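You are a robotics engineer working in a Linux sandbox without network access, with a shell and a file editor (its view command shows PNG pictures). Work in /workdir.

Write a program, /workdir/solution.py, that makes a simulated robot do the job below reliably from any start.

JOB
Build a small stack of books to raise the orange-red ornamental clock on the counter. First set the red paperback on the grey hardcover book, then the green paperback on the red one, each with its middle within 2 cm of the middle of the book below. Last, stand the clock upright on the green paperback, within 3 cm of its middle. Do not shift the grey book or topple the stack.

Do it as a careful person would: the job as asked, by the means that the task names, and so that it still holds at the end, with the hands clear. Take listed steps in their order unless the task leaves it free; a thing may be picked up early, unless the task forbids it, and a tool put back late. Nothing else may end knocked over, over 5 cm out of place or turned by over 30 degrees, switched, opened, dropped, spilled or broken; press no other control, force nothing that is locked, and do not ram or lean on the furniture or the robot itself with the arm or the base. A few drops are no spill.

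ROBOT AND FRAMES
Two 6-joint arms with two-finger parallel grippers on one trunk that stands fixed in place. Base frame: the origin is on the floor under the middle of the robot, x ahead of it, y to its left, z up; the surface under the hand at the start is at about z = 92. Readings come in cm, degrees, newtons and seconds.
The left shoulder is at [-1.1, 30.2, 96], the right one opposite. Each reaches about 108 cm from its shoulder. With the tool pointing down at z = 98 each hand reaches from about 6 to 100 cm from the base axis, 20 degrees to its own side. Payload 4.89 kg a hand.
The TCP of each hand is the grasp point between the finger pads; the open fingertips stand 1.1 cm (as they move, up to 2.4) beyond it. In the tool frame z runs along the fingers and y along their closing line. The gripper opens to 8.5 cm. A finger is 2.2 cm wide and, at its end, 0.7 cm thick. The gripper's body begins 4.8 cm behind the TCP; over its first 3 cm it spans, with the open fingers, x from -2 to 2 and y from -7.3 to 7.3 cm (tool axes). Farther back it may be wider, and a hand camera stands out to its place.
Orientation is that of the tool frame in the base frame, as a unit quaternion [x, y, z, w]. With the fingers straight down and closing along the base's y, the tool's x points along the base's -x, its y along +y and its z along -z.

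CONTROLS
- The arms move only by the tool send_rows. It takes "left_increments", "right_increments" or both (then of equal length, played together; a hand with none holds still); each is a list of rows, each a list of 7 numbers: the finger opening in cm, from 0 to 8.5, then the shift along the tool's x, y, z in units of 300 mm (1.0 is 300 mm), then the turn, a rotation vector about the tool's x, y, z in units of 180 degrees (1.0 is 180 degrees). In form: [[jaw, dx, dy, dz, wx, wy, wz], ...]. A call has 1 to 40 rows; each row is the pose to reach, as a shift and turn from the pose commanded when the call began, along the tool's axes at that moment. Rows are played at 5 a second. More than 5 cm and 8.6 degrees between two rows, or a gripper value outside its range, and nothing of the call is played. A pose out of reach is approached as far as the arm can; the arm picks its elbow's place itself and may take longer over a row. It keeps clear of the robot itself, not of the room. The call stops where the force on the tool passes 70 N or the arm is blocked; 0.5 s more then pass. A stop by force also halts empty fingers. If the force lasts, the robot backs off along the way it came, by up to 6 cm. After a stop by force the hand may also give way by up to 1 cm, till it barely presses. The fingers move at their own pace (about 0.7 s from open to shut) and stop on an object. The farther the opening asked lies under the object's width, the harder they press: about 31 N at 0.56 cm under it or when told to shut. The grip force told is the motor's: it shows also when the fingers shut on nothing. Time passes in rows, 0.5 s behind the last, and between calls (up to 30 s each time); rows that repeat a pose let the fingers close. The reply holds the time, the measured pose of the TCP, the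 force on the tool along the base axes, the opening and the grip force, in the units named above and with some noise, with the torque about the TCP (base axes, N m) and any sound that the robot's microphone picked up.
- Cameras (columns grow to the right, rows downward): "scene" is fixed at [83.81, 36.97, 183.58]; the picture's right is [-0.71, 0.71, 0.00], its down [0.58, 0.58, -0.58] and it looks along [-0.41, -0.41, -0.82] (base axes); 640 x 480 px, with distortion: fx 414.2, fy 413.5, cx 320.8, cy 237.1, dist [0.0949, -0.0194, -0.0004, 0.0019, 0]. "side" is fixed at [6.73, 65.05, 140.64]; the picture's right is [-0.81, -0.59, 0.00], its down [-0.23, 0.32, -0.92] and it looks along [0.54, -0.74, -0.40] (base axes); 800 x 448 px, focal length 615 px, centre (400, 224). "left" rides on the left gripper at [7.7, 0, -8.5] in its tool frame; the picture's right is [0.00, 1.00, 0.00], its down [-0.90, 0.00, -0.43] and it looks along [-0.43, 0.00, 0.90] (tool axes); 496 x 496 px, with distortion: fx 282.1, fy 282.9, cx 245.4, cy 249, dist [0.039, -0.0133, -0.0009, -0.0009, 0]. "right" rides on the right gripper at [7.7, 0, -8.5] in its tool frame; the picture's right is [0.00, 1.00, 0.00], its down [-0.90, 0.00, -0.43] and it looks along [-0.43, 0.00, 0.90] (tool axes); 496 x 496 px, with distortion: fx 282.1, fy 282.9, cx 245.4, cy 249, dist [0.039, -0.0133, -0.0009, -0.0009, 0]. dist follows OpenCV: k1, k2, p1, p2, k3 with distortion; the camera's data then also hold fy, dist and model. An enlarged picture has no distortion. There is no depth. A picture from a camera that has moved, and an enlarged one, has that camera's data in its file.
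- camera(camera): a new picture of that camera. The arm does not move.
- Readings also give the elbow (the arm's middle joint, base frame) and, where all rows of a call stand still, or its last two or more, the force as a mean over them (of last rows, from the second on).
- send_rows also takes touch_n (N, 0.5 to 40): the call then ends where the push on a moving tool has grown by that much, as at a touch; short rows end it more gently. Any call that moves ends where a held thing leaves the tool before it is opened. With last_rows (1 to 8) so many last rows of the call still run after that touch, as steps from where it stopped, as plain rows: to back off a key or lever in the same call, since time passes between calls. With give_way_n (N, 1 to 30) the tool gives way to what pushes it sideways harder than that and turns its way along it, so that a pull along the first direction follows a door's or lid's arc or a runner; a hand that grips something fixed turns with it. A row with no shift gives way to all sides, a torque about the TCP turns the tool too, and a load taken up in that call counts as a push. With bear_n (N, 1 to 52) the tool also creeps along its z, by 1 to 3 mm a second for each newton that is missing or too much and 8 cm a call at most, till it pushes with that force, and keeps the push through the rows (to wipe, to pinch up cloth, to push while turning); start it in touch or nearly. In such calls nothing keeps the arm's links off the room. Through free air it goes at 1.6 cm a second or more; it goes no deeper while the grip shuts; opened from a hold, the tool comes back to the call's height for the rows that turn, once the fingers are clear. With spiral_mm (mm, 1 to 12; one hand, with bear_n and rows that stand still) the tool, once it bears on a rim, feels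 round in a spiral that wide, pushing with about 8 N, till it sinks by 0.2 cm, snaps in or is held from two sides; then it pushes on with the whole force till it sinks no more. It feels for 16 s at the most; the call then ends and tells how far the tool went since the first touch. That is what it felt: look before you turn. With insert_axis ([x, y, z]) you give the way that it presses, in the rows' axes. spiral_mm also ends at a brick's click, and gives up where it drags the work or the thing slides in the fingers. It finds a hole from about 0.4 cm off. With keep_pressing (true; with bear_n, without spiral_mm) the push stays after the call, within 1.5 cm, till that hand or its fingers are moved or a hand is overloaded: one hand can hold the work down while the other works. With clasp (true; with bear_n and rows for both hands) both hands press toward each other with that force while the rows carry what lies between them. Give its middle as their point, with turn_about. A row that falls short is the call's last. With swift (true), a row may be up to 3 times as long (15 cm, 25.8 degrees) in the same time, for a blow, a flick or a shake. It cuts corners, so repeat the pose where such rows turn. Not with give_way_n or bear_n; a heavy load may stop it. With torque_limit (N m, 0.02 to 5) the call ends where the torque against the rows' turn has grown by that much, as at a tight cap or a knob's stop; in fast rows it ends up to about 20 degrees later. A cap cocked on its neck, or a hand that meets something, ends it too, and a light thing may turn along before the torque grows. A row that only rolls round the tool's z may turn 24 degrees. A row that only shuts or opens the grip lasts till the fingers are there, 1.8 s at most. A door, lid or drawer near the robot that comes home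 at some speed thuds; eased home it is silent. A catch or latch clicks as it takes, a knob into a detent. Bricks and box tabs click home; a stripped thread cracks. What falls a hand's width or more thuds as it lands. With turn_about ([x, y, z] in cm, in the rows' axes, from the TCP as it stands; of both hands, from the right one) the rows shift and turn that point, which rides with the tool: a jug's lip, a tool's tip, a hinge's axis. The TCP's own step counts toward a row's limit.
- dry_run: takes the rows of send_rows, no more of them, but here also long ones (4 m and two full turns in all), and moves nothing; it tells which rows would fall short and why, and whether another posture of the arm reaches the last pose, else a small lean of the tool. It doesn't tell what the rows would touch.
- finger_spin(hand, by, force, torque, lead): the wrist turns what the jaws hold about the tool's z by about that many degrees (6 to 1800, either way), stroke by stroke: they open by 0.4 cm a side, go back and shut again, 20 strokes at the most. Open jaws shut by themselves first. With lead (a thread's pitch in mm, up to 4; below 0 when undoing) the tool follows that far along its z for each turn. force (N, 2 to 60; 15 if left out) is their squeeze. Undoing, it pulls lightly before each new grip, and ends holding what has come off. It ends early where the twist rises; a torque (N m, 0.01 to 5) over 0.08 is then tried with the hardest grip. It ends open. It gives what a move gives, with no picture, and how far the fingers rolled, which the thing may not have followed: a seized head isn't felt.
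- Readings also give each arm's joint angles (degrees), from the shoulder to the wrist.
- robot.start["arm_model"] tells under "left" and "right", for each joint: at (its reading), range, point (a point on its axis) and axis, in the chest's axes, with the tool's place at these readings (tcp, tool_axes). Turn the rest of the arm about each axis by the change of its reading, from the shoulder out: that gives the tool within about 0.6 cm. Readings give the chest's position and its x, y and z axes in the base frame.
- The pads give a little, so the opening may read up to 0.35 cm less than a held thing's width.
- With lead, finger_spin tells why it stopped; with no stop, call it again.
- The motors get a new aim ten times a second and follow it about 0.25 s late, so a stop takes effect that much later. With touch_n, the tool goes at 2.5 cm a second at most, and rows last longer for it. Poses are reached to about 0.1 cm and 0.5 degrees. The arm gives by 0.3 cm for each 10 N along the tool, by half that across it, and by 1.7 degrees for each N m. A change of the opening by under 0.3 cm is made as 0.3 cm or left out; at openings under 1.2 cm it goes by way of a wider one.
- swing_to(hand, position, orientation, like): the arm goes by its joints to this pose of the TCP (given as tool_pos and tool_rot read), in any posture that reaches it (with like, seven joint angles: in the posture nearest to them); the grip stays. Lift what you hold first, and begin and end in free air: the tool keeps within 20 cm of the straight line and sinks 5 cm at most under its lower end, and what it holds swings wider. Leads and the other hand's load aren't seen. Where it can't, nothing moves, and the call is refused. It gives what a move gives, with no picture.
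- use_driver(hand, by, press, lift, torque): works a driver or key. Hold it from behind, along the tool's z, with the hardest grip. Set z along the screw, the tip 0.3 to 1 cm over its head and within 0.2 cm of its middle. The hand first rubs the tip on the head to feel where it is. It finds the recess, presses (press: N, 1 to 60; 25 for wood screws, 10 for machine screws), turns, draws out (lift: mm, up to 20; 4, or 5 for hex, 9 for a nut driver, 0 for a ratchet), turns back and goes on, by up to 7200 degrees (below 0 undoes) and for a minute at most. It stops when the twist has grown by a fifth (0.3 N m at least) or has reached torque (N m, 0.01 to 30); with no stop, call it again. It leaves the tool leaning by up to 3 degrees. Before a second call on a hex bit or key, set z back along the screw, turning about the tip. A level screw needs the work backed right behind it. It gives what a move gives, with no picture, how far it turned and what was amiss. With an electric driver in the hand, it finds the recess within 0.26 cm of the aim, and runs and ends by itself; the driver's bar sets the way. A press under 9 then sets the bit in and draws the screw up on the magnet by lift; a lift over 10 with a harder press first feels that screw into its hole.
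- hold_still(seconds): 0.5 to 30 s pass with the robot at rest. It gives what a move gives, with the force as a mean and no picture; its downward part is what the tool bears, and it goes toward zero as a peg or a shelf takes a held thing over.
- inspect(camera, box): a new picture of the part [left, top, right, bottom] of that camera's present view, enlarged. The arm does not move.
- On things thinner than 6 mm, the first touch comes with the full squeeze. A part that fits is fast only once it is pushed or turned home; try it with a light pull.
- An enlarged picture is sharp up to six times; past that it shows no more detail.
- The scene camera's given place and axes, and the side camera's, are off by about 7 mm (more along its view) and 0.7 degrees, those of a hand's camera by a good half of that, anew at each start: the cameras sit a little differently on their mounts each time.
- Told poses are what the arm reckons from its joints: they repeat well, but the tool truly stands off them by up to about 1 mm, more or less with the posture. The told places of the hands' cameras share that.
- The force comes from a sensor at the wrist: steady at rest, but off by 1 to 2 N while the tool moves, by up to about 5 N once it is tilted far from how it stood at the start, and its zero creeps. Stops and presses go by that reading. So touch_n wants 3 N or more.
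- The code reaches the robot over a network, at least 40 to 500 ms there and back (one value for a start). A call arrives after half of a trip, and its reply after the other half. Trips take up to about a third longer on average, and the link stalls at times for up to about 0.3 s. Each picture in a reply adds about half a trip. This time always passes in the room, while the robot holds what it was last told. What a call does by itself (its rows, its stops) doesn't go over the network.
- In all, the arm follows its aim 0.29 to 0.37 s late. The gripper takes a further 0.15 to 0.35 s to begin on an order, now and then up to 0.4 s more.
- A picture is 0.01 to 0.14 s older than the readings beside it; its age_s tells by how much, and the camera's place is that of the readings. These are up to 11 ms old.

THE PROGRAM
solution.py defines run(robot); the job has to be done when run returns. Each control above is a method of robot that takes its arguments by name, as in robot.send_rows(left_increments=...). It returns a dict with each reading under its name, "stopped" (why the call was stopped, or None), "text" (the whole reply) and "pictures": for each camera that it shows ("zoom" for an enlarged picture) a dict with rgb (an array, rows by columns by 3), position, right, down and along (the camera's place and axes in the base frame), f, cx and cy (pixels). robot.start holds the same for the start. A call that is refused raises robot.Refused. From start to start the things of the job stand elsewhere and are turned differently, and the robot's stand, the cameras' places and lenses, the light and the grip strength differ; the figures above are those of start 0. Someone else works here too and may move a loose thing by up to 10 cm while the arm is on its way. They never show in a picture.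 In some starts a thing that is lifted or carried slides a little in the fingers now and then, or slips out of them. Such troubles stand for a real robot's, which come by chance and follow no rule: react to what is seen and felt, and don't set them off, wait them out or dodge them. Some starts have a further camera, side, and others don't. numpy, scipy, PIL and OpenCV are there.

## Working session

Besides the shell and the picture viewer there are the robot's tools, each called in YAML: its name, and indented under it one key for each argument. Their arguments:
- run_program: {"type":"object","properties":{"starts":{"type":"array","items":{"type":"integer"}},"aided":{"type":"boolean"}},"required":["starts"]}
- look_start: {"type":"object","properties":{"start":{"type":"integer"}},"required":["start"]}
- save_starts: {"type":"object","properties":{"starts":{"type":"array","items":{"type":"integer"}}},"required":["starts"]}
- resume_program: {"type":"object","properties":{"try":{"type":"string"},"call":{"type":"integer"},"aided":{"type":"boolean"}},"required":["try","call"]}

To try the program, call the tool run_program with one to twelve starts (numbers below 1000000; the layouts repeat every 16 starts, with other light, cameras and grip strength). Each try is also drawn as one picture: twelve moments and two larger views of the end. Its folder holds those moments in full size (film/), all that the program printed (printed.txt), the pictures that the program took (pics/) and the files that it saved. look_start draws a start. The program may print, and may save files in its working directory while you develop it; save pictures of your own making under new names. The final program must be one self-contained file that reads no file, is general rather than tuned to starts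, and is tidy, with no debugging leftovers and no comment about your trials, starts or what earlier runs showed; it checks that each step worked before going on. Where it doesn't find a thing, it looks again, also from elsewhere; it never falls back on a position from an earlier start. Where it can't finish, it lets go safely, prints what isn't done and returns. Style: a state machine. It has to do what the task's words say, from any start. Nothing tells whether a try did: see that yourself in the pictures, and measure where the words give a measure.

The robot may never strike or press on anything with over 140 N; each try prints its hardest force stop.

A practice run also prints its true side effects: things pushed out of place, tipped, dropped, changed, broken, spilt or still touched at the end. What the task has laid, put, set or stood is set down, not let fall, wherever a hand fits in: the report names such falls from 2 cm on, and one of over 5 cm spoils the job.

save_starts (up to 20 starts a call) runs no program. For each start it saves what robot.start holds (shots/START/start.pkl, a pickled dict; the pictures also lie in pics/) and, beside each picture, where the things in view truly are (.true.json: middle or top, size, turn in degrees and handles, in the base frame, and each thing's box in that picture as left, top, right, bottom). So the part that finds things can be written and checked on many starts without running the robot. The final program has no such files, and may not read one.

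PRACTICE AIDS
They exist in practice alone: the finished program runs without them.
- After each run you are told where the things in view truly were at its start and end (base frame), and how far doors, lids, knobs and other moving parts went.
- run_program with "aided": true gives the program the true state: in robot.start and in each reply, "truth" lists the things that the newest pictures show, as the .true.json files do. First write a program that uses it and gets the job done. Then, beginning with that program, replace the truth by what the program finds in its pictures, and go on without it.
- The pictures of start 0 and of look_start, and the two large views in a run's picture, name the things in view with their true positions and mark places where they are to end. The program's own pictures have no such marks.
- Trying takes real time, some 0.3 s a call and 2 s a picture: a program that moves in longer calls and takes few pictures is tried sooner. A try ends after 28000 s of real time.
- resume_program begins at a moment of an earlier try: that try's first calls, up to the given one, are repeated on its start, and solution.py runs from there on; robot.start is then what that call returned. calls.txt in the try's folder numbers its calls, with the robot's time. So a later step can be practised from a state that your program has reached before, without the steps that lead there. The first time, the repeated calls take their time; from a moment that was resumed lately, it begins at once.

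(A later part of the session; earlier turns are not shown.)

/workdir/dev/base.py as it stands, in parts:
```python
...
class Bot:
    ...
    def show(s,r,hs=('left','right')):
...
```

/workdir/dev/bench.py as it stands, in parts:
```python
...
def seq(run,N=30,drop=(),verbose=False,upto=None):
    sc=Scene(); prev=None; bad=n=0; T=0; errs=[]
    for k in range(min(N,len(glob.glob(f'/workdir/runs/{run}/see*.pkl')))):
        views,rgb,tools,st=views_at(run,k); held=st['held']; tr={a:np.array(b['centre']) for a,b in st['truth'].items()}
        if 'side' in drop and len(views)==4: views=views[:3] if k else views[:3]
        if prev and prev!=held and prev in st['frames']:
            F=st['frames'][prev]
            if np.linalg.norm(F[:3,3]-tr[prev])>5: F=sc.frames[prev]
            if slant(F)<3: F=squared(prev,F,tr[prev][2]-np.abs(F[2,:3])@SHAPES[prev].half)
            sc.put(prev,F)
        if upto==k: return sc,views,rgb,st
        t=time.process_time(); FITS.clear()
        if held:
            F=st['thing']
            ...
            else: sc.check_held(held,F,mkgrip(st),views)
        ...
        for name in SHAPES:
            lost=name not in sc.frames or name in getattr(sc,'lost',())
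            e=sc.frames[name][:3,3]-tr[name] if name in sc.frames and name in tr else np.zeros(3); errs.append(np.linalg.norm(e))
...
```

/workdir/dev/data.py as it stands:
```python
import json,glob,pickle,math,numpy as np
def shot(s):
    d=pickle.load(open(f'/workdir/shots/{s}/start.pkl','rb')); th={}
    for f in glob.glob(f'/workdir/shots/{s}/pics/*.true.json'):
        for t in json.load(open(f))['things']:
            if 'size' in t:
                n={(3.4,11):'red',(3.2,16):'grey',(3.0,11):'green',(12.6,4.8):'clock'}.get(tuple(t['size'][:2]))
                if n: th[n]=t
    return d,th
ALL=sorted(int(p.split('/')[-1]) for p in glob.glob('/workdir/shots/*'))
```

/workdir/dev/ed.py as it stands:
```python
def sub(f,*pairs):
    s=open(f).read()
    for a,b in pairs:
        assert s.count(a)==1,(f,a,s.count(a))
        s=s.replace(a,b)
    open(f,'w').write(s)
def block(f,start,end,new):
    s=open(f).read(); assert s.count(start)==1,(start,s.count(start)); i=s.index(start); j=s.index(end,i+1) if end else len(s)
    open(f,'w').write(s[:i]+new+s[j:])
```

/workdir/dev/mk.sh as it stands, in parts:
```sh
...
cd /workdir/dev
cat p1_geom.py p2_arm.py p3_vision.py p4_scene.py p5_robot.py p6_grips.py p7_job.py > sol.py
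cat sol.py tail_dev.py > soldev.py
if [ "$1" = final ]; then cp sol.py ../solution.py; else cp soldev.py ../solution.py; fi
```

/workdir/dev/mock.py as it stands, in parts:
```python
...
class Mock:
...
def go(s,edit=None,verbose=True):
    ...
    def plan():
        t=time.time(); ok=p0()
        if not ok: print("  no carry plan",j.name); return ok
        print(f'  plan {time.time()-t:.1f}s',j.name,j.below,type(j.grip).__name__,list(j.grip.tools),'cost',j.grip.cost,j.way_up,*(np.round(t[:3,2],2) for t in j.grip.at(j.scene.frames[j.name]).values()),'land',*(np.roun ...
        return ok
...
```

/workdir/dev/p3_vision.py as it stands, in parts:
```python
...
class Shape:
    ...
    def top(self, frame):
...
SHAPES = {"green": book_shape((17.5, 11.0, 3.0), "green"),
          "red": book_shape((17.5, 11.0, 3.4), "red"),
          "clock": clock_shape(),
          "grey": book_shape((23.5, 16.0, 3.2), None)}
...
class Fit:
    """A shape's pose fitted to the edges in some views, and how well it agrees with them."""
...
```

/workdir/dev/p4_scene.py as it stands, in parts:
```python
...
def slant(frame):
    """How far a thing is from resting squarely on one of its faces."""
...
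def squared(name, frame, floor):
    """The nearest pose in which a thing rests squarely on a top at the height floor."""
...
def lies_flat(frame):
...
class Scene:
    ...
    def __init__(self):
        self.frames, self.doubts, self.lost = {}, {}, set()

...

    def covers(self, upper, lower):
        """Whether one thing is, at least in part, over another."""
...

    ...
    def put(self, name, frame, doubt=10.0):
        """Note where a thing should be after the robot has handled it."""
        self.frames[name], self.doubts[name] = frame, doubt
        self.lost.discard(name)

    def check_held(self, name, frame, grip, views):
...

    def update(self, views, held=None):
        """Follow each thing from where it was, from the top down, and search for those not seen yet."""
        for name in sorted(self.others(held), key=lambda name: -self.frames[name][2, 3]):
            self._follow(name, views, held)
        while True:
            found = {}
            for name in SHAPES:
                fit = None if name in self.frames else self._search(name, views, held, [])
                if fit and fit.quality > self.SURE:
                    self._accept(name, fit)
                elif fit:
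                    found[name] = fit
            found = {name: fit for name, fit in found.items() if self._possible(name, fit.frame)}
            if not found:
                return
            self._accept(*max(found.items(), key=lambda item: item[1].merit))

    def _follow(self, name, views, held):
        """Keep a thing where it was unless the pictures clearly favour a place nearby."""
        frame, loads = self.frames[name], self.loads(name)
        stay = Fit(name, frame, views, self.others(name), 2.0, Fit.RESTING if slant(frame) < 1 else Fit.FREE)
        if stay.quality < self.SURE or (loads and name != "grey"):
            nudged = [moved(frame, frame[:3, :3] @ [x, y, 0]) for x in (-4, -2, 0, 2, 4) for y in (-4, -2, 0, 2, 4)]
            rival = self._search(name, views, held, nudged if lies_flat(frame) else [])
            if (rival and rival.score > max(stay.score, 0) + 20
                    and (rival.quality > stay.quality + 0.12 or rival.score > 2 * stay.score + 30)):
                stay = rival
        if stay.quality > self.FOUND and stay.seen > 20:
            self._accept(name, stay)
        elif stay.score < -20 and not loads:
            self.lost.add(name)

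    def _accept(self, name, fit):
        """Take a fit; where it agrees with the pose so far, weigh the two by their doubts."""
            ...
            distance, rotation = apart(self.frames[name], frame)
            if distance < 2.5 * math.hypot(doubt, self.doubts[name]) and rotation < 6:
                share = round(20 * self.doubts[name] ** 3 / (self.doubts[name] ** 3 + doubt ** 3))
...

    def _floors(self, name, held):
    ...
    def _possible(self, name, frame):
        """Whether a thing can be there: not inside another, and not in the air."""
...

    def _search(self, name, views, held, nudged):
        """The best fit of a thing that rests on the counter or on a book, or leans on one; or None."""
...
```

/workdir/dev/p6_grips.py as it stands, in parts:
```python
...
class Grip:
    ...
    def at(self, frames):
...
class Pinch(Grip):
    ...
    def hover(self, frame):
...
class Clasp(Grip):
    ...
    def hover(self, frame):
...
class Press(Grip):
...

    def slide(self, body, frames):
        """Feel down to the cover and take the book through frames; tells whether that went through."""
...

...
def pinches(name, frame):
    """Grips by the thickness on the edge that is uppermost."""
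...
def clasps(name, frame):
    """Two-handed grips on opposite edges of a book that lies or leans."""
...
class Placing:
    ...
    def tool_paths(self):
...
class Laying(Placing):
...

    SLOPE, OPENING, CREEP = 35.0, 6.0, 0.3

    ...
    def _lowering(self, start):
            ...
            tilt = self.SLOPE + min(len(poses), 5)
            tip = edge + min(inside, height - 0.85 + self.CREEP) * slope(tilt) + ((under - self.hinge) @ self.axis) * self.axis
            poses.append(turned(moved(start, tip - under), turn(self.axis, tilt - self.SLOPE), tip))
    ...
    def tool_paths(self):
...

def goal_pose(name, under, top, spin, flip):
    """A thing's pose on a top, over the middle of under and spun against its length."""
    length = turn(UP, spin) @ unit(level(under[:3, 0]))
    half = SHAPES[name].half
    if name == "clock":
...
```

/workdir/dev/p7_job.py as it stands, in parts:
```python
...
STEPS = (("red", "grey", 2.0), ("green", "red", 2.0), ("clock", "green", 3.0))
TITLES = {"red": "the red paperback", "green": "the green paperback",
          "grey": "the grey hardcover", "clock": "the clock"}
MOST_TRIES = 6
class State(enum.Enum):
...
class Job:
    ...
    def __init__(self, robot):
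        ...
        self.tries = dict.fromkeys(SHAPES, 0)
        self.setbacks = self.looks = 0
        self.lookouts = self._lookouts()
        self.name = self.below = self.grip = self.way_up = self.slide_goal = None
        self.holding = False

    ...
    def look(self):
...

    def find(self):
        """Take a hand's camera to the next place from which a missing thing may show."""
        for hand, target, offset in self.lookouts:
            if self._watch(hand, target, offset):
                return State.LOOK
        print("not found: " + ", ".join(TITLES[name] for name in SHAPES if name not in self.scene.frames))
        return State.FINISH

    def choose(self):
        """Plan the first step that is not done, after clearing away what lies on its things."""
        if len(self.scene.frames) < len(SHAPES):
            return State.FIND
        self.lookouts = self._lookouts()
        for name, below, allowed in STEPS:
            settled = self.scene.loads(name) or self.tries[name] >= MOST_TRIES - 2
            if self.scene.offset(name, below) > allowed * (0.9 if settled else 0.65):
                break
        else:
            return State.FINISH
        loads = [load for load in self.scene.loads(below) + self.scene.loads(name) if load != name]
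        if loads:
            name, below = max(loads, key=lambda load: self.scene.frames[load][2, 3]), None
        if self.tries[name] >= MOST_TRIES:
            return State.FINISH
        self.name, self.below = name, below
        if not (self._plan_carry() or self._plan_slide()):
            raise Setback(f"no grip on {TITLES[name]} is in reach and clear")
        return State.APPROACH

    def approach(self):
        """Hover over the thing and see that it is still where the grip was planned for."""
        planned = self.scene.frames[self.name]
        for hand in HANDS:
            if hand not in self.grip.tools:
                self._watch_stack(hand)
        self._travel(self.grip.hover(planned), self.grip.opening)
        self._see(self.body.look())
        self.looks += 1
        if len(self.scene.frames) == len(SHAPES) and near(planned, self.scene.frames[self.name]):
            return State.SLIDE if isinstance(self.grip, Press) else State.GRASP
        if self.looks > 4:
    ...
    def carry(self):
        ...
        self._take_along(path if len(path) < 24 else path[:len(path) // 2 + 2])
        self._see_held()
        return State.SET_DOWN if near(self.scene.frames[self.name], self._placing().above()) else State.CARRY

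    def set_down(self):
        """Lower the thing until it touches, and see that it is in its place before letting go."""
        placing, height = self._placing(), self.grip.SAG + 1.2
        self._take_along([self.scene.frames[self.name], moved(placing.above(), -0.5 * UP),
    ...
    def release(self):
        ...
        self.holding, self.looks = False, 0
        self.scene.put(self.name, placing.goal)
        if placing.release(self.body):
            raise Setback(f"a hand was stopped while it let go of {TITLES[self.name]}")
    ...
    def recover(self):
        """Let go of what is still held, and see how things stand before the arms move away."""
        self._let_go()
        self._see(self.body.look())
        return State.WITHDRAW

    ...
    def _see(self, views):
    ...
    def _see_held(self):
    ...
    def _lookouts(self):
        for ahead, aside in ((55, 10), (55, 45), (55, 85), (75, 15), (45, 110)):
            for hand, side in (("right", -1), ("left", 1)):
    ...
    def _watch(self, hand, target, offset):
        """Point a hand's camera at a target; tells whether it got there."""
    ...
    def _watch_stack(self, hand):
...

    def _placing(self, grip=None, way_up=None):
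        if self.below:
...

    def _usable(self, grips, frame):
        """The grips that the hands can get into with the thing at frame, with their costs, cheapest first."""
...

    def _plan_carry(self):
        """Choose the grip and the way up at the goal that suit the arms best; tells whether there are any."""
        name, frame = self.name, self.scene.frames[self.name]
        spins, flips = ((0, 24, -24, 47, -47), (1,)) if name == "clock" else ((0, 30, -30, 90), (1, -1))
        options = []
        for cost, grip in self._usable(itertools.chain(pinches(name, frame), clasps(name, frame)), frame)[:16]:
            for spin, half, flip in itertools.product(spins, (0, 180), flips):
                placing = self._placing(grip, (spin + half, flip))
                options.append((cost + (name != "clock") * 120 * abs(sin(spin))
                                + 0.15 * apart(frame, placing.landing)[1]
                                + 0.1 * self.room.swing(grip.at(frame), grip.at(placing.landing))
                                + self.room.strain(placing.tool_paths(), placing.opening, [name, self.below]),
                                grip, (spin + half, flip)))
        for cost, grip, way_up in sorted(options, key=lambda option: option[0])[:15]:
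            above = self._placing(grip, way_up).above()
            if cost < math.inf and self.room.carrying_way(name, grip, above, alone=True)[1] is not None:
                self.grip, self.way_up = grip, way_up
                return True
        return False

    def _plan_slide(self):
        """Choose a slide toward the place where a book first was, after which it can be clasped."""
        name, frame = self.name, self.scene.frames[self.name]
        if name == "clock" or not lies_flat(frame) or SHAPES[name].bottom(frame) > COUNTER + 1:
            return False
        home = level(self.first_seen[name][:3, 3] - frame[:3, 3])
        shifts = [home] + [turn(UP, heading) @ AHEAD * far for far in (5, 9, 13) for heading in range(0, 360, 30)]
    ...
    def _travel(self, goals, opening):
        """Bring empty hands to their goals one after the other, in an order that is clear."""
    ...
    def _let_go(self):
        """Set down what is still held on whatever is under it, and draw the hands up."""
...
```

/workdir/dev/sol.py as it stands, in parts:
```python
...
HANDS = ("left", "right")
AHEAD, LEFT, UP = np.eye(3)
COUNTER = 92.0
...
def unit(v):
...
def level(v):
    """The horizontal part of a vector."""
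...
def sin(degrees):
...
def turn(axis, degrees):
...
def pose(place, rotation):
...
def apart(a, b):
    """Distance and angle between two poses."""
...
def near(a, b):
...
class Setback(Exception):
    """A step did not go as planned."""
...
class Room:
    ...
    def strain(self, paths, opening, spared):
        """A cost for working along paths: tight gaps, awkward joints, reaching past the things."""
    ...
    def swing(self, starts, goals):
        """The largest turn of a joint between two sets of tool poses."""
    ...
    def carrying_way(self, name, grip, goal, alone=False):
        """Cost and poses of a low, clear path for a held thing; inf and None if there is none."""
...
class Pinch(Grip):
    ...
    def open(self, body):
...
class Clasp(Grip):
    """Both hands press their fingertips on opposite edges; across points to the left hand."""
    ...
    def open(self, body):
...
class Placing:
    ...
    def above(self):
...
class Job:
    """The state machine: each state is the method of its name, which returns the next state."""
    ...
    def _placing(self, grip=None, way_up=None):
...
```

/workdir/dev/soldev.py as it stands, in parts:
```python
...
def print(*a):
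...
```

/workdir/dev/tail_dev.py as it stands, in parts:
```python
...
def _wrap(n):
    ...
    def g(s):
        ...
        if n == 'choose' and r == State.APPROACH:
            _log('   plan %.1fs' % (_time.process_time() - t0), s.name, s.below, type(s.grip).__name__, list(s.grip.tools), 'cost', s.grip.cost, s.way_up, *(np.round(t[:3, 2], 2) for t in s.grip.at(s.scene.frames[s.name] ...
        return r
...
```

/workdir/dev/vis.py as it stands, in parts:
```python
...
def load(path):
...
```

```bash
cd /workdir; grep -B4 'no clear way' runs/018_start20/log.txt | cut -c1-260; cd dev; cat > t_way.py <<'EOF'
from replay import *
import mock
from mock import Mock
run='018_start20'
d,_=shot(20); j=Job(Mock(d))
for k in (7,19):
    st=pickle.load(open(f'/workdir/runs/{run}/see{k+1}.pkl','rb')); s0=pickle.load(open(f'/workdir/runs/{run}/see{k}.pkl','rb'))
    j.scene.frames=dict(st['frames']); j.scene.frames['green']=s0['thing']; j.name,j.below='green','red'
    j.grip=Clasp(s0['grip'][1],s0['grip'][2],0); j.way_up=(180,1)
    g=j._placing().above(); print(g.round(2),s0['thing'].round(2), j.room.carrying_way('green',j.grip,g)[0])
EOF
python3 t_way.py
```

```text
  #50 t104.0 rows 13 l[67.45, 13.28, 103.34] F[-0.3, 27.2, -0.3] w8.56 r[67.52, -0.55, 102.99] F[-1.7, -24.6, -3.1] w8.56  
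  see7 #54 0.6s green (67.6 6.3 102.7) s1 q0.85/104 d0.46 e(-0.0 -0.0 -0.0) | red (67.3 1.8 96.9) s0 q0.61/76 d5.26 e(0.5 -4.3 -0.0) | clock (92.2 -30.4 101.3) s0 q0.80/83 d2.27 e(-0.0 -0.0 0.0) | grey (63.4 6.1 93.6) s0 q0.79/146 d0.73 e(-0.4 0.1 -0.0)
     in hand [-0.2  7.   0.6] [-0.1 -6.8  0.4] [-0.   -0.5  -0.87] [ 0.01  0.32 -0.95]
CARRY green
CARRY: there is no clear way for the green paperback
--
  #152 t312.2 rows 16 l[63.53, 13.15, 103.15] F[0.3, 29.2, -1.3] w8.56 r[63.6, -0.73, 103.11] F[-3.2, -26.4, -2.6] w8.56  
  see19 #156 0.7s green (63.7 6.1 102.7) s0 q0.88/106 d0.43 e(0.1 -0.1 0.1) | red (64.1 2.0 96.9) s0 q0.60/77 d5.91 e(0.3 -4.2 0.0) | clock (92.4 -30.3 101.3) s0 q0.79/79 d2.37 e(0.2 0.1 0.0) | grey (63.5 6.1 93.6) s0 q0.74/127 d1.82 e(-0.3 0.1 -0.0)
     in hand [-0.1  7.1  0.5] [-0.1 -6.8  0.4] [ 0.   -0.49 -0.87] [ 0.    0.33 -0.94]
CARRY green
CARRY: there is no clear way for the green paperback
--
  #222 t460.2 rows 16 l[63.6, 13.05, 103.25] F[-0.9, 26.6, -0.8] w8.56 r[63.69, -0.8, 103.1] F[-1.5, -23.4, -2.8] w8.56  
  see27 #226 0.7s green (63.7 6.0 102.7) s0 q0.86/108 d0.45 e(-0.1 -0.1 0.0) | red (64.1 2.0 96.9) s0 q0.59/77 d6.11 e(0.3 -4.2 -0.0) | clock (92.4 -30.4 101.3) s0 q0.79/79 d2.39 e(0.2 -0.0 0.0) | grey (63.5 5.9 93.6) s0 q0.72/131 d1.85 e(-0.3 -0.1 -0.0)
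     in hand [-0.1  7.   0.5] [-0.1 -6.8  0.4] [ 0.   -0.49 -0.87] [-0.    0.33 -0.94]
CARRY green
CARRY: there is no clear way for the green paperback
[[-1.000e+00 -1.000e-02  0.000e+00  6.731e+01]
 [ 1.000e-02 -1.000e+00  0.000e+00  1.770e+00]
 [ 0.000e+00  0.000e+00  1.000e+00  1.026e+02]
 [ 0.000e+00  0.000e+00  0.000e+00  1.000e+00]] [[ 1.0000e+00  1.0000e-02 -0.0000e+00  6.7370e+01]
 [-1.0000e-02  1.0000e+00 -0.0000e+00  6.3000e+00]
 [ 0.0000e+00  0.0000e+00  1.0000e+00  1.0261e+02]
 [ 0.0000e+00  0.0000e+00  0.0000e+00  1.0000e+00]] inf
[[ -1.    -0.     0.    64.12]
 [  0.    -1.     0.     2.04]
 [  0.     0.     1.   102.6 ]
 [  0.     0.     0.     1.  ]] [[  1.    -0.     0.    63.44]
 [  0.     1.    -0.     6.11]
 [ -0.     0.     1.   102.61]
 [  0.     0.     0.     1.  ]] inf
```

```bash
cd /workdir/dev; python3 - <<'EOF'
from ed import *
sub('p4_scene.py',('self.frames, self.doubts, self.lost = {}, {}, set()','self.frames, self.doubts, self.last = {}, {}, {}'),
('''        self.frames[name], self.doubts[name] = frame, doubt
        self.lost.discard(name)
''','''        self.frames[name], self.last[name], self.doubts[name] = frame, frame, doubt
'''),
('rotation < 6:','rotation < 4 + 5 * doubt:'),
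('''    def covers(self''','''    def missing(self):
        return [name for name in SHAPES if name not in self.frames]

    def covers(self'''))
block('p4_scene.py','    def update(self','    def _accept','''    def update(self, views, held=None):
        """Follow each thing from where it was, from the top down, and search for those that are missing."""
        for name in sorted(self.others(held), key=lambda name: -self.frames[name][2, 3]):
            self._follow(name, views, held)
        while True:
            found = {}
            for name in self.missing():
                fit = self._search(name, views, held)
                if fit and fit.quality > self.SURE and fit.score > 100:
                    self._accept(name, fit)
                elif fit and fit.score > 40:
                    found[name] = fit
            found = {name: fit for name, fit in found.items() if self._possible(name, fit.frame)}
            if not found:
                return
            self._accept(*max(found.items(), key=lambda item: item[1].merit))

    def _follow(self, name, views, held):
        """Keep a thing where it was unless the pictures clearly favour another place."""
        frame, loads = self.frames[name], self.loads(name)
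        fit = Fit(name, frame, views, self.others(name), 2.0, Fit.RESTING if slant(frame) < 1 else Fit.FREE)
        if fit.quality < self.SURE or (loads and name != "grey"):
            rival = self._search(name, views, held)
            if (rival and rival.score > max(fit.score, 0) + 20
                    and (rival.quality > fit.quality + 0.12 or rival.score > 2 * fit.score + 30)):
                fit = rival
        if fit.quality > self.FOUND and fit.seen > 20:
            self._accept(name, fit)
        elif fit.score < -20 and not loads:
            del self.frames[name]

''')
block('p4_scene.py','    def _search',None,'''    def _guesses(self, name, views, floors):
        """Where a thing may be: as the pictures suggest, or a little off its last place, any way up."""
        guess, reach = (tinted_guesses, 3.0) if SHAPES[name].tint else (plain_guesses, 1.2)
        last = self.last.get(name)
        for floor in floors:
            for frame in guess(name, views, self.others(name), floor):
                if last is None or apart(frame, last)[0] < 30:
                    yield frame, reach
        if last is not None and lies_flat(last):
            flips = [np.eye(3)] + [turn(axis, 180) for axis in np.eye(3) if SHAPES[name].tint]
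            for flip, x, y in itertools.product(flips, (0, 3, -3), (0, 3, -3)):
                yield last @ pose([x, y, 0], flip), 1.6

    def _search(self, name, views, held):
        """The best fit of a thing that rests on the counter or on a book, or leans on one; or None."""
        def rank(fit):
            return fit.score - 0.1 * apart(fit.frame, self.last.get(name, fit.frame))[1]

        others, floors = self.others(name), self._floors(name, held)
        fits = [Fit(name, frame, views, others, reach) for frame, reach in self._guesses(name, views, floors)]
        best = max((fit for fit in fits if self._possible(name, fit.frame)), key=rank, default=None)
        fits.sort(key=lambda fit: -fit.merit)
        for start in [] if name == "grey" or (best and best.quality > self.SURE) else fits[:4]:
            fit = Fit(name, start.frame, views, others, 3.0, Fit.FREE)
            bottom, lead = SHAPES[name].bottom(fit.frame), 25
            if slant(fit.frame) < 6:
                floor = min(floors, key=lambda floor: abs(floor - bottom))
                fit, lead = Fit(name, squared(name, fit.frame, floor), views, others, 1.5), 0
            if self._possible(name, fit.frame) and (not best or rank(fit) > rank(best) + lead):
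                best = fit
        return best if best and best.quality > self.FOUND else None
''')
sub('p6_grips.py',
('SLOPE, OPENING, CREEP = 35.0, 6.0, 0.3','SLOPE, OPENING, CREEP = 35.0, 6.0, 0.8'),
('height - 0.85 + self.CREEP','height - 0.55'),
('''def goal_pose(name, under, top, spin, flip):
    """A thing's pose on a top, over the middle of under and spun against its length."""
    length = turn(UP, spin) @ unit(level(under[:3, 0]))
''','''def goal_pose(name, under, top, heading, spin, flip):
    """A thing's pose on a top, over the middle of under, spun against the end of it that points along heading."""
    length = turn(UP, spin) @ unit(level(under[:3, 0])) * math.copysign(1, under[:3, 0] @ heading)
'''))
block('p7_job.py','    def find(self','    def slide(self','''    def find(self):
        """Take a hand's camera to the next place from which a missing thing may show."""
        for hand, target, offset in self.lookouts:
            if self._watch(hand, target, offset):
                return State.LOOK
        print("not found: " + ", ".join(TITLES[name] for name in self.scene.missing()))
        return State.FINISH

    def choose(self):
        """Plan the first step that is not done, after clearing away what lies on its things."""
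        if self.scene.missing():
            return State.FIND
        self.lookouts = self._lookouts()
        step = self._open_step()
        if not step:
            return State.FINISH
        name, below = step
        loads = [load for load in self.scene.loads(below) + self.scene.loads(name) if load != name]
        if loads:
            name, below = max(loads, key=lambda load: self.scene.frames[load][2, 3]), None
        if self.tries[name] >= MOST_TRIES:
            return State.FINISH
        self.step, self.name, self.below = step, name, below
        if not (self._plan_carry() or self._plan_slide()):
            raise Setback(f"no grip on {TITLES[name]} is in reach and clear")
        return State.APPROACH

    def approach(self):
        """Hover over the thing and see that all is still as it was planned for."""
        planned = self.scene.frames[self.name]
        for hand in HANDS:
            if hand not in self.grip.tools:
                self._watch_stack(hand)
        self._travel(self.grip.hover(planned), self.grip.opening)
        self._see(self.body.look())
        self.looks += 1
        if not self.scene.missing() and near(planned, self.scene.frames[self.name]) and self._open_step() == self.step:
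            return State.SLIDE if isinstance(self.grip, Press) else State.GRASP
        if self.looks > 4:
            raise Setback(f"{TITLES[self.name]} shows in a new place each time")
        return State.CHOOSE

''')
sub('p7_job.py',
('self.name = self.below = self.grip','self.step = self.name = self.below = self.grip'),
('''        self._see_held()
        return State.SET_DOWN if''','''        self._see_held()
        if self.below and self._open_step() not in (self.step, None):
            self.below = None
            if not self._plan_placing([(0.0, self.grip)]):
                raise Setback(f"{TITLES[self.name]} cannot be taken back")
        return State.SET_DOWN if'''),
('''        self.scene.put(self.name, placing.goal)
''','''        rest = self.scene.frames[self.name] @ np.linalg.inv(placing.landing) @ placing.goal
        self.scene.put(self.name, squared(self.name, rest, self._support()[1]))
'''),
('''        self._let_go()
        self._see(self.body.look())
''','''        self.looks = 0
        self._let_go()
        self._see(self.body.look())
'''),
('''        for ahead, aside in ((55, 10),''','''        for name, hand in itertools.product(self.scene.missing(), HANDS):
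            if name in self.scene.last:
                yield hand, self.scene.last[name][:3, 3], np.array([-12, 20 * self.body.arms[hand].side, 35])
        for ahead, aside in ((55, 10),'''))
block('p7_job.py','    def _placing(self','    def _usable','''    def _open_step(self):
        """The first step that is not done; the thing that was handled last has to be well within its bounds."""
        for name, below, allowed in STEPS:
            fresh = name == self.name and self.tries[name] < MOST_TRIES - 2
            if self.scene.offset(name, below) > allowed * (0.65 if fresh else 0.85):
                return name, below
        return None

    def _support(self):
        """The pose and the height of what the thing is to be set on: a book, or the counter where it first was."""
        if not self.below:
            return pose(self.first_seen[self.name][:3, 3], np.eye(3)), COUNTER
        under = self.scene.frames[self.below]
        return under, SHAPES[self.below].top(under)

    def _placing(self, grip=None, way_up=None):
        goal = goal_pose(self.name, *self._support(), *(way_up or self.way_up))
        return placing(self.name, grip or self.grip, goal)

''')
block('p7_job.py','    def _plan_carry','    def _plan_slide','''    def _plan_carry(self):
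        frame = self.scene.frames[self.name]
        grips = itertools.chain(pinches(self.name, frame), clasps(self.name, frame))
        return self._plan_placing(self._usable(grips, frame)[:16])

    def _plan_placing(self, grips):
        """Choose the grip and the way up at the goal that suit the arms best; tells whether there are any."""
        name, frame = self.name, self.scene.frames[self.name]
        spins, flips = ((0, 24, -24, 47, -47), (1,)) if name == "clock" else ((0, 30, -30, 90), (1, -1))
        length = self._support()[0][:3, 0]
        options = []
        for (cost, grip), way_up in itertools.product(grips, itertools.product((length, -length), spins, flips)):
            placing = self._placing(grip, way_up)
            options.append((cost + (name != "clock") * 120 * abs(sin(way_up[1]))
                            + 0.15 * apart(frame, placing.landing)[1]
                            + 0.1 * self.room.swing(grip.at(frame), grip.at(placing.landing))
                            + self.room.strain(placing.tool_paths(), placing.opening, [name, self.below]),
                            grip, way_up))
        for cost, grip, way_up in sorted(options, key=lambda option: option[0])[:15]:
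            above = self._placing(grip, way_up).above()
            if cost < math.inf and self.room.carrying_way(name, grip, above, alone=True)[1] is not None:
                self.grip, self.way_up = grip, way_up
                return True
        return False

''')
sub('tail_dev.py',("s.way_up, *","s.way_up and s.way_up[1:], *"))
sub('mock.py',("j.way_up,*","j.way_up[1:],*"))
sub('bench.py',("name in getattr(sc,'lost',())","False"))
EOF
./mk.sh; python3 mock.py 0 4 | cut -c1-120; (python3 bench.py 16 018_start{12,13,16,17,18,19} > /tmp/b1 2>&1 &  python3 bench.py 12 018_start{20,21,23,24,25,26} > /tmp/b2 2>&1; wait); cat /tmp/b1 /tmp/b2 | cut -c1-330
```

```text
  plan 0.7s red grey Pinch ['right'] cost 0.0 (0, 1) [ 0.  0. -1.] land [ 0.82  0.   -0.57]
  plan 0.4s green red Clasp ['left', 'right'] cost 4.009137594713567 (0, 1) [-0.02 -0.5  -0.87] [ 0.01  0.34 -0.94] land
  plan 0.3s clock green Pinch ['right'] cost 0.0 (47, 1) [ 0.  0. -1.] land [ 0.  0. -1.]
done: the red paperback is on the grey hardcover, 0.0 cm from its middle
done: the green paperback is on the red paperback, 0.0 cm from its middle
done: the clock is on the green paperback, 0.0 cm from its middle
0 rows 521 calls 43 2.7s
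  plan 0.7s red grey Pinch ['right'] cost 0.0 (0, 1) [ 0.  0. -1.] land [ 0.82  0.   -0.57]
  plan 0.2s green red Clasp ['left', 'right'] cost 4.009137594713567 (0, 1) [-0.02 -0.5  -0.87] [ 0.01  0.34 -0.94] land
  plan 0.2s clock green Pinch ['right'] cost 14.4 (47, 1) [ 0.18  0.56 -0.81] land [ 0.4   0.43 -0.81]
done: the red paperback is on the grey hardcover, 0.0 cm from its middle
done: the green paperback is on the red paperback, 0.0 cm from its middle
done: the clock is on the green paperback, 0.0 cm from its middle
4 rows 562 calls 42 2.4s
018_start12 looks 16 bad 0 rms 0.36 46.5s
018_start13 looks 16 bad 0 rms 0.35 26.4s
018_start16 looks 16 bad 0 rms 0.31 38.5s
  018_start17 0 held=None: clock  e[-1.4 -0.3 -0. ] stay (48.0 -34.3 101.3) s0 q0.43/108 sc-12 d3.9 best (78.1 -21.9 101.3) s0 q0.81/261 sc166 d1.1
  018_start17 1 held=None: clock  e[-1.3 -0.2 -0. ] stay (78.7 -21.4 101.3) s0 q0.70/94 sc44 d1.9 best (79.2 -21.9 100.8) s0 q0.75/98 sc54 d1.8
018_start17 looks 15 bad 2 rms 0.54 56.6s
018_start18 looks 16 bad 0 rms 0.59 59.2s
018_start19 looks 16 bad 0 rms 0.35 14.7s
018_start20 looks 12 bad 0 rms 0.34 15.1s
018_start21 looks 12 bad 0 rms 0.49 24.4s
  018_start23 2 held=red: red*  e[-0.9  0.7  1.8] stay (44.9 -20.8 106.5) s29 q0.87/197 sc151 d0.5
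018_start23 looks 12 bad 1 rms 0.52 24.3s
018_start24 looks 12 bad 0 rms 0.46 35.3s
018_start25 looks 12 bad 0 rms 0.48 21.2s
018_start26 looks 12 bad 0 rms 0.51 23.8s
```

```bash
cd /workdir/dev && ls && wc -l p*.py sol.py && cat mk.sh && cat p1_geom.py p2_arm.py
```

```text
base.py
bench.py
data.py
draw.py
e1.py
e2.py
e3.py
e4.py
e5.py
ed.py
lay.py
mk.sh
mock.py
mont.py
p1_geom.py
p2_arm.py
p3_vision.py
p4_scene.py
p5_robot.py
p6_grips.py
p7_job.py
replay.py
short.py
sol.py
soldev.py
t1.py
t2.py
t_clock.py
t_h2.py
t_held.py
t_one.py
t_vis.py
t_way.py
tail_dev.py
vis.py
x1.py
x2.py
x3.py
x4.py
   146 p1_geom.py
   113 p2_arm.py
   403 p3_vision.py
   162 p4_scene.py
   194 p5_robot.py
   229 p6_grips.py
   360 p7_job.py
  1607 sol.py
  3214 total
#!/bin/sh
cd /workdir/dev
cat p1_geom.py p2_arm.py p3_vision.py p4_scene.py p5_robot.py p6_grips.py p7_job.py > sol.py
cat sol.py tail_dev.py > soldev.py
if [ "$1" = final ]; then cp sol.py ../solution.py; else cp soldev.py ../solution.py; fi
"""Stack the red and the green paperback on the grey hardcover and stand the clock on top.

Lengths are in cm and angles in degrees; a pose is a 4x4 matrix in the base frame.

The things are found by fitting their outlines to the pictures.  A standing book and the clock
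are taken by their thickness with one hand; a lying book is wider than the jaws, so both hands
clasp it.  A state machine looks at the scene after every step and chooses the first step that
is not done yet, which also makes up for things that were moved or have slipped.
"""
import enum
import itertools
import math

import cv2
import numpy as np
from scipy.spatial.transform import Rotation

HANDS = ("left", "right")
AHEAD, LEFT, UP = np.eye(3)
COUNTER = 92.0
OPEN = 8.5
CARRY_GAP = 2.0
CAMERA_PLACE = np.array([7.7, 0.0, -8.5])
CAMERA_AXES = np.column_stack([[0, 1, 0], [-0.90158, 0, -0.43261], [-0.43261, 0, 0.90158]])


# ------------------------------------------------------------------------------------ geometry

def unit(v):
    v = np.asarray(v, float)
    return v / np.maximum(np.linalg.norm(v, axis=-1, keepdims=True), 1e-9)


def level(v):
    """The horizontal part of a vector."""
    return np.asarray(v, float) * [1, 1, 0]


def sin(degrees):
    return np.sin(np.radians(degrees))


def cos(degrees):
    return np.cos(np.radians(degrees))


def angle(a, b):
    return math.degrees(math.acos(np.clip(unit(a) @ unit(b), -1, 1)))


def turn(axis, degrees):
    return Rotation.from_rotvec(unit(axis) * math.radians(degrees)).as_matrix()


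def axes(z, y):
    """The rotation whose z axis is z and whose y axis is nearest to y."""
    z = unit(z)
    y = unit(y - z * (y @ z))
    return np.column_stack([np.cross(y, z), y, z])


def pose(place, rotation):
    result = np.eye(4)
    result[:3, :3] = rotation
    result[:3, 3] = place
    return result


def moved(start, shift):
    return pose(start[:3, 3] + shift, start[:3, :3])


def turned(start, rotation, about):
    return pose(about + rotation @ (start[:3, 3] - about), rotation @ start[:3, :3])


def to_base(frame, points):
    return points @ frame[:3, :3].T + frame[:3, 3]


def to_frame(frame, points):
    return (points - frame[:3, 3]) @ frame[:3, :3]


def apart(a, b):
    """Distance and angle between two poses."""
    trace = np.sum(a[:3, :3] * b[:3, :3])
    return (float(np.linalg.norm(a[:3, 3] - b[:3, 3])),
            math.degrees(math.acos(np.clip((trace - 1) / 2, -1, 1))))


def near(a, b):
    distance, rotation = apart(a, b)
    return distance < 1.5 and rotation < 5


def between(a, b, count):
    """Evenly spaced poses from a to b, without a."""
    share = np.arange(1, count + 1)[:, None] / count
    vector = Rotation.from_matrix(a[:3, :3].T @ b[:3, :3]).as_rotvec()
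    poses = np.tile(np.eye(4), (count, 1, 1))
    poses[:, :3, :3] = a[:3, :3] @ Rotation.from_rotvec(share * vector).as_matrix()
    poses[:, :3, 3] = a[:3, 3] + share * (b[:3, 3] - a[:3, 3])
    return poses


def line(waypoints, step=2.0, swing=5.0):
    """Poses along straight lines through the waypoints, without the first one."""
    parts = []
    for a, b in zip(waypoints, waypoints[1:]):
        distance, rotation = apart(a, b)
        parts.append(between(a, b, max(1, math.ceil(distance / step), math.ceil(rotation / swing))))
    return np.concatenate(parts)


def lines(starts, goals, step=2.0):
    """Straight paths of equal length for one or both hands."""
    gaps = [apart(starts[hand], goal) for hand, goal in goals.items()]
    count = max(1, *(math.ceil(max(distance / step, rotation / 5)) for distance, rotation in gaps))
    return {hand: between(starts[hand], goal, count) for hand, goal in goals.items()}


def ball_gaps(a, b):
    """For each row, the least gap between two sets of balls given as (centres, radii)."""
    squares = (np.sum(a[0] ** 2, -1)[:, :, None] + np.sum(b[0] ** 2, -1)[:, None]
               - 2 * a[0] @ b[0].transpose(0, 2, 1))
    return (np.sqrt(np.maximum(squares, 0)) - a[1][:, None] - b[1]).min((1, 2))


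def box_distance(frame, half, points):
    """Signed distance of points from a box."""
    beyond = np.abs(to_frame(frame, points)) - half
    return np.linalg.norm(np.maximum(beyond, 0), axis=-1) + np.minimum(beyond.max(-1), 0)


def fingertip(opening):
    """How far the fingertips stand beyond the TCP."""
    return float(np.interp(opening, [0, 3, 5, 6.5, OPEN], [2.4, 2.35, 2.1, 1.8, 1.1]))


def camera_pose(eye, target, roll):
    """The tool pose at which its camera looks from eye at target, rolled about that line."""
    along = unit(target - eye)
    right = turn(along, roll) @ unit(np.cross(along, UP))
    rotation = np.column_stack([right, np.cross(along, right), along]) @ CAMERA_AXES.T
    return pose(eye - rotation @ CAMERA_PLACE, rotation)


# ---------------------------------------------------------------------------------------- arms

class Arm:
    """Kinematics of one arm (elbow up, wrist down) and its body as a set of balls."""

    TURNING = [0, 1, 3, 4, 5, 6]
    WRIST, FORE, UPPER = 21, 32, 41  # the first ball of each of these parts

    def __init__(self, hand, start):
        model = start["arm_model"][hand]
        points = np.array(model["point"]) + start["chest position"]
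        tcp = np.array(model["tcp"]) + start["chest position"]
        joint_axes = np.array(model["axis"])
        self.side = 1.0 if hand == "left" else -1.0
        self.limits = np.array(model["range"], float)[self.TURNING]
        self.base = points[0]
        inward = -self.side * joint_axes[1]
        self.shoulder = (points[1] - self.base) @ inward
        self.elbow = (points[3] - self.base) @ inward
        self.offset = (points[5] - self.base) @ inward
        self.upper = np.linalg.norm(np.cross(points[3] - points[1], inward))
        self.fore = np.linalg.norm(np.cross(points[4] - points[3], inward))
        self.wrist = abs((points[6] - points[5]) @ joint_axes[5])
        self.tool = abs((tcp - points[5]) @ joint_axes[6])

    def _plane(self, heading):
        zero = np.zeros_like(heading)
        out = np.stack([cos(heading), sin(heading), zero], -1)
        return out, self.side * np.stack([sin(heading), -cos(heading), zero], -1)

    def _chain(self, joints):
        q = [joints[:, [i]] for i in range(6)]
        out, inward = self._plane(-self.side * joints[:, 0])
        elbow = self.base + self.upper * (sin(q[1]) * out + cos(q[1]) * UP)
        wrist = elbow + self.fore * (sin(q[1] + q[2]) * out + cos(q[1] + q[2]) * UP)
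        pitch = q[1] + q[2] - q[3]
        link = cos(pitch) * out - sin(pitch) * UP
        z = -(cos(pitch) * UP + sin(pitch) * out) * sin(q[4]) + inward * cos(q[4])
        x = -link * cos(q[5]) + self.side * np.cross(z, link) * sin(q[5])
        tool = np.tile(np.eye(4), (len(joints), 1, 1))
        tool[:, :3, :3] = np.stack([x, np.cross(z, x), z], -1)
        tool[:, :3, 3] = wrist + self.offset * inward + self.wrist * link + self.tool * z
        return inward, elbow, wrist, link, tool

    def poses(self, joints):
        return self._chain(np.atleast_2d(joints))[-1]

    def joints(self, poses):
        """Joint angles for tool poses; nan where a pose is not comfortably in reach."""
        poses = np.asarray(poses).reshape(-1, 4, 4)
        x, z = poses[:, :3, 0], poses[:, :3, 2]
        centre = poses[:, :3, 3] - self.tool * z - self.base
        with np.errstate(invalid="ignore"):
            aside = np.arcsin(self.offset / np.hypot(centre[:, 0], centre[:, 1]))
            heading = np.degrees(np.arctan2(centre[:, 1], centre[:, 0]) + self.side * aside)
            out, inward = self._plane(heading)
            yaw = np.degrees(np.arccos(np.sum(z * inward, -1)))
            pitch = np.degrees(np.arctan2(-np.sum(z * out, -1), -z[:, 2]))
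            link = cos(pitch)[:, None] * out - sin(pitch)[:, None] * UP
            wrist = centre - self.wrist * link
            far, high = np.sum(wrist * out, -1), wrist[:, 2]
            elbow = np.degrees(np.arccos((far ** 2 + high ** 2 - self.upper ** 2 - self.fore ** 2)
                                         / (2 * self.upper * self.fore)))
            lean = np.degrees(np.arctan2(far, high) - np.arctan2(
                self.fore * sin(elbow), self.upper + self.fore * cos(elbow)))
            roll = np.degrees(np.arctan2(self.side * np.sum(x * np.cross(z, link), -1),
                                         -np.sum(x * link, -1)))
            joints = np.stack([-self.side * heading, lean, elbow, lean + elbow - pitch, yaw, roll], -1)
            fine = (np.all((joints > self.limits[:, 0] + 4) & (joints < self.limits[:, 1] - 4), -1)
                    & (elbow > 14) & (np.abs(yaw - 90) < 68) & (np.degrees(aside) < 50))
        joints[~fine] = np.nan
        return joints

    def follow(self, poses):
        """Joint angles along a path, or None if the arm cannot follow it in one sweep."""
        joints = self.joints(poses)
        if np.isnan(joints).any() or (len(joints) > 1 and np.abs(np.diff(joints, axis=0)).max() > 30):
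            return None
        return joints

    @staticmethod
    def gripper(opening):
        """Balls (x, y, z, radius) in the tool frame; the first twelve are the fingers."""
        tip, pad = fingertip(opening), opening / 2
        balls = [(x, s * (pad + 0.35), tip - back, 0.55)
                 for s in (-1, 1) for x in (-0.55, 0.55) for back in (0.55, 1.7, 2.9)]
        for s in (-1, 1):
            balls += [(0, s * (pad + 1.5), tip - 5.3, 1.7), (0, s * (4.3 + 0.13 * opening), -7.5, 1.9)]
        return np.array(balls + [(0, 0, -7.4, 2.6), (0, 0, -11, 4.0), (-3, 0, -10, 2.4),
                                 (8.2, 0, -9.6, 2.2), (5.5, 0, -11.5, 2.0)])

    def balls(self, joints, opening):
        """Centres (pose, ball, 3) and radii of the body: the gripper first, the shoulder last."""
        inward, elbow, wrist, link, tool = self._chain(np.atleast_2d(joints))
        gripper = self.gripper(opening)
        centres = [np.einsum("nij,bj->nbi", tool[:, :3, :3], gripper[:, :3]) + tool[:, None, :3, 3]]
        radii = [gripper[:, 3]]
        bend = wrist + self.offset * inward
        head = bend + self.wrist * link
        shoulder = self.base + self.shoulder * inward
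        limbs = [(head + 10 * tool[:, :3, 2], head - 2 * tool[:, :3, 2], 4.2, 4),
                 (head, bend - link, 4.2, 3),
                 (bend, wrist - inward, 4.3, 4),
                 (wrist + self.elbow * inward, elbow + self.elbow * inward, 4.2, 9),
                 (elbow + 3 * inward, elbow + (self.shoulder + 1) * inward, 6.0, 3),
                 (elbow + self.shoulder * inward, shoulder, 5.5, 8),
                 (shoulder, self.base + 0 * inward, 6.3, 3)]
        for a, b, radius, count in limbs:
            centres.append(a[:, None] + np.linspace(0, 1, count)[:, None] * (b - a)[:, None])
            radii.append(np.full(count, radius))
        return np.concatenate(centres, 1), np.concatenate(radii)
```

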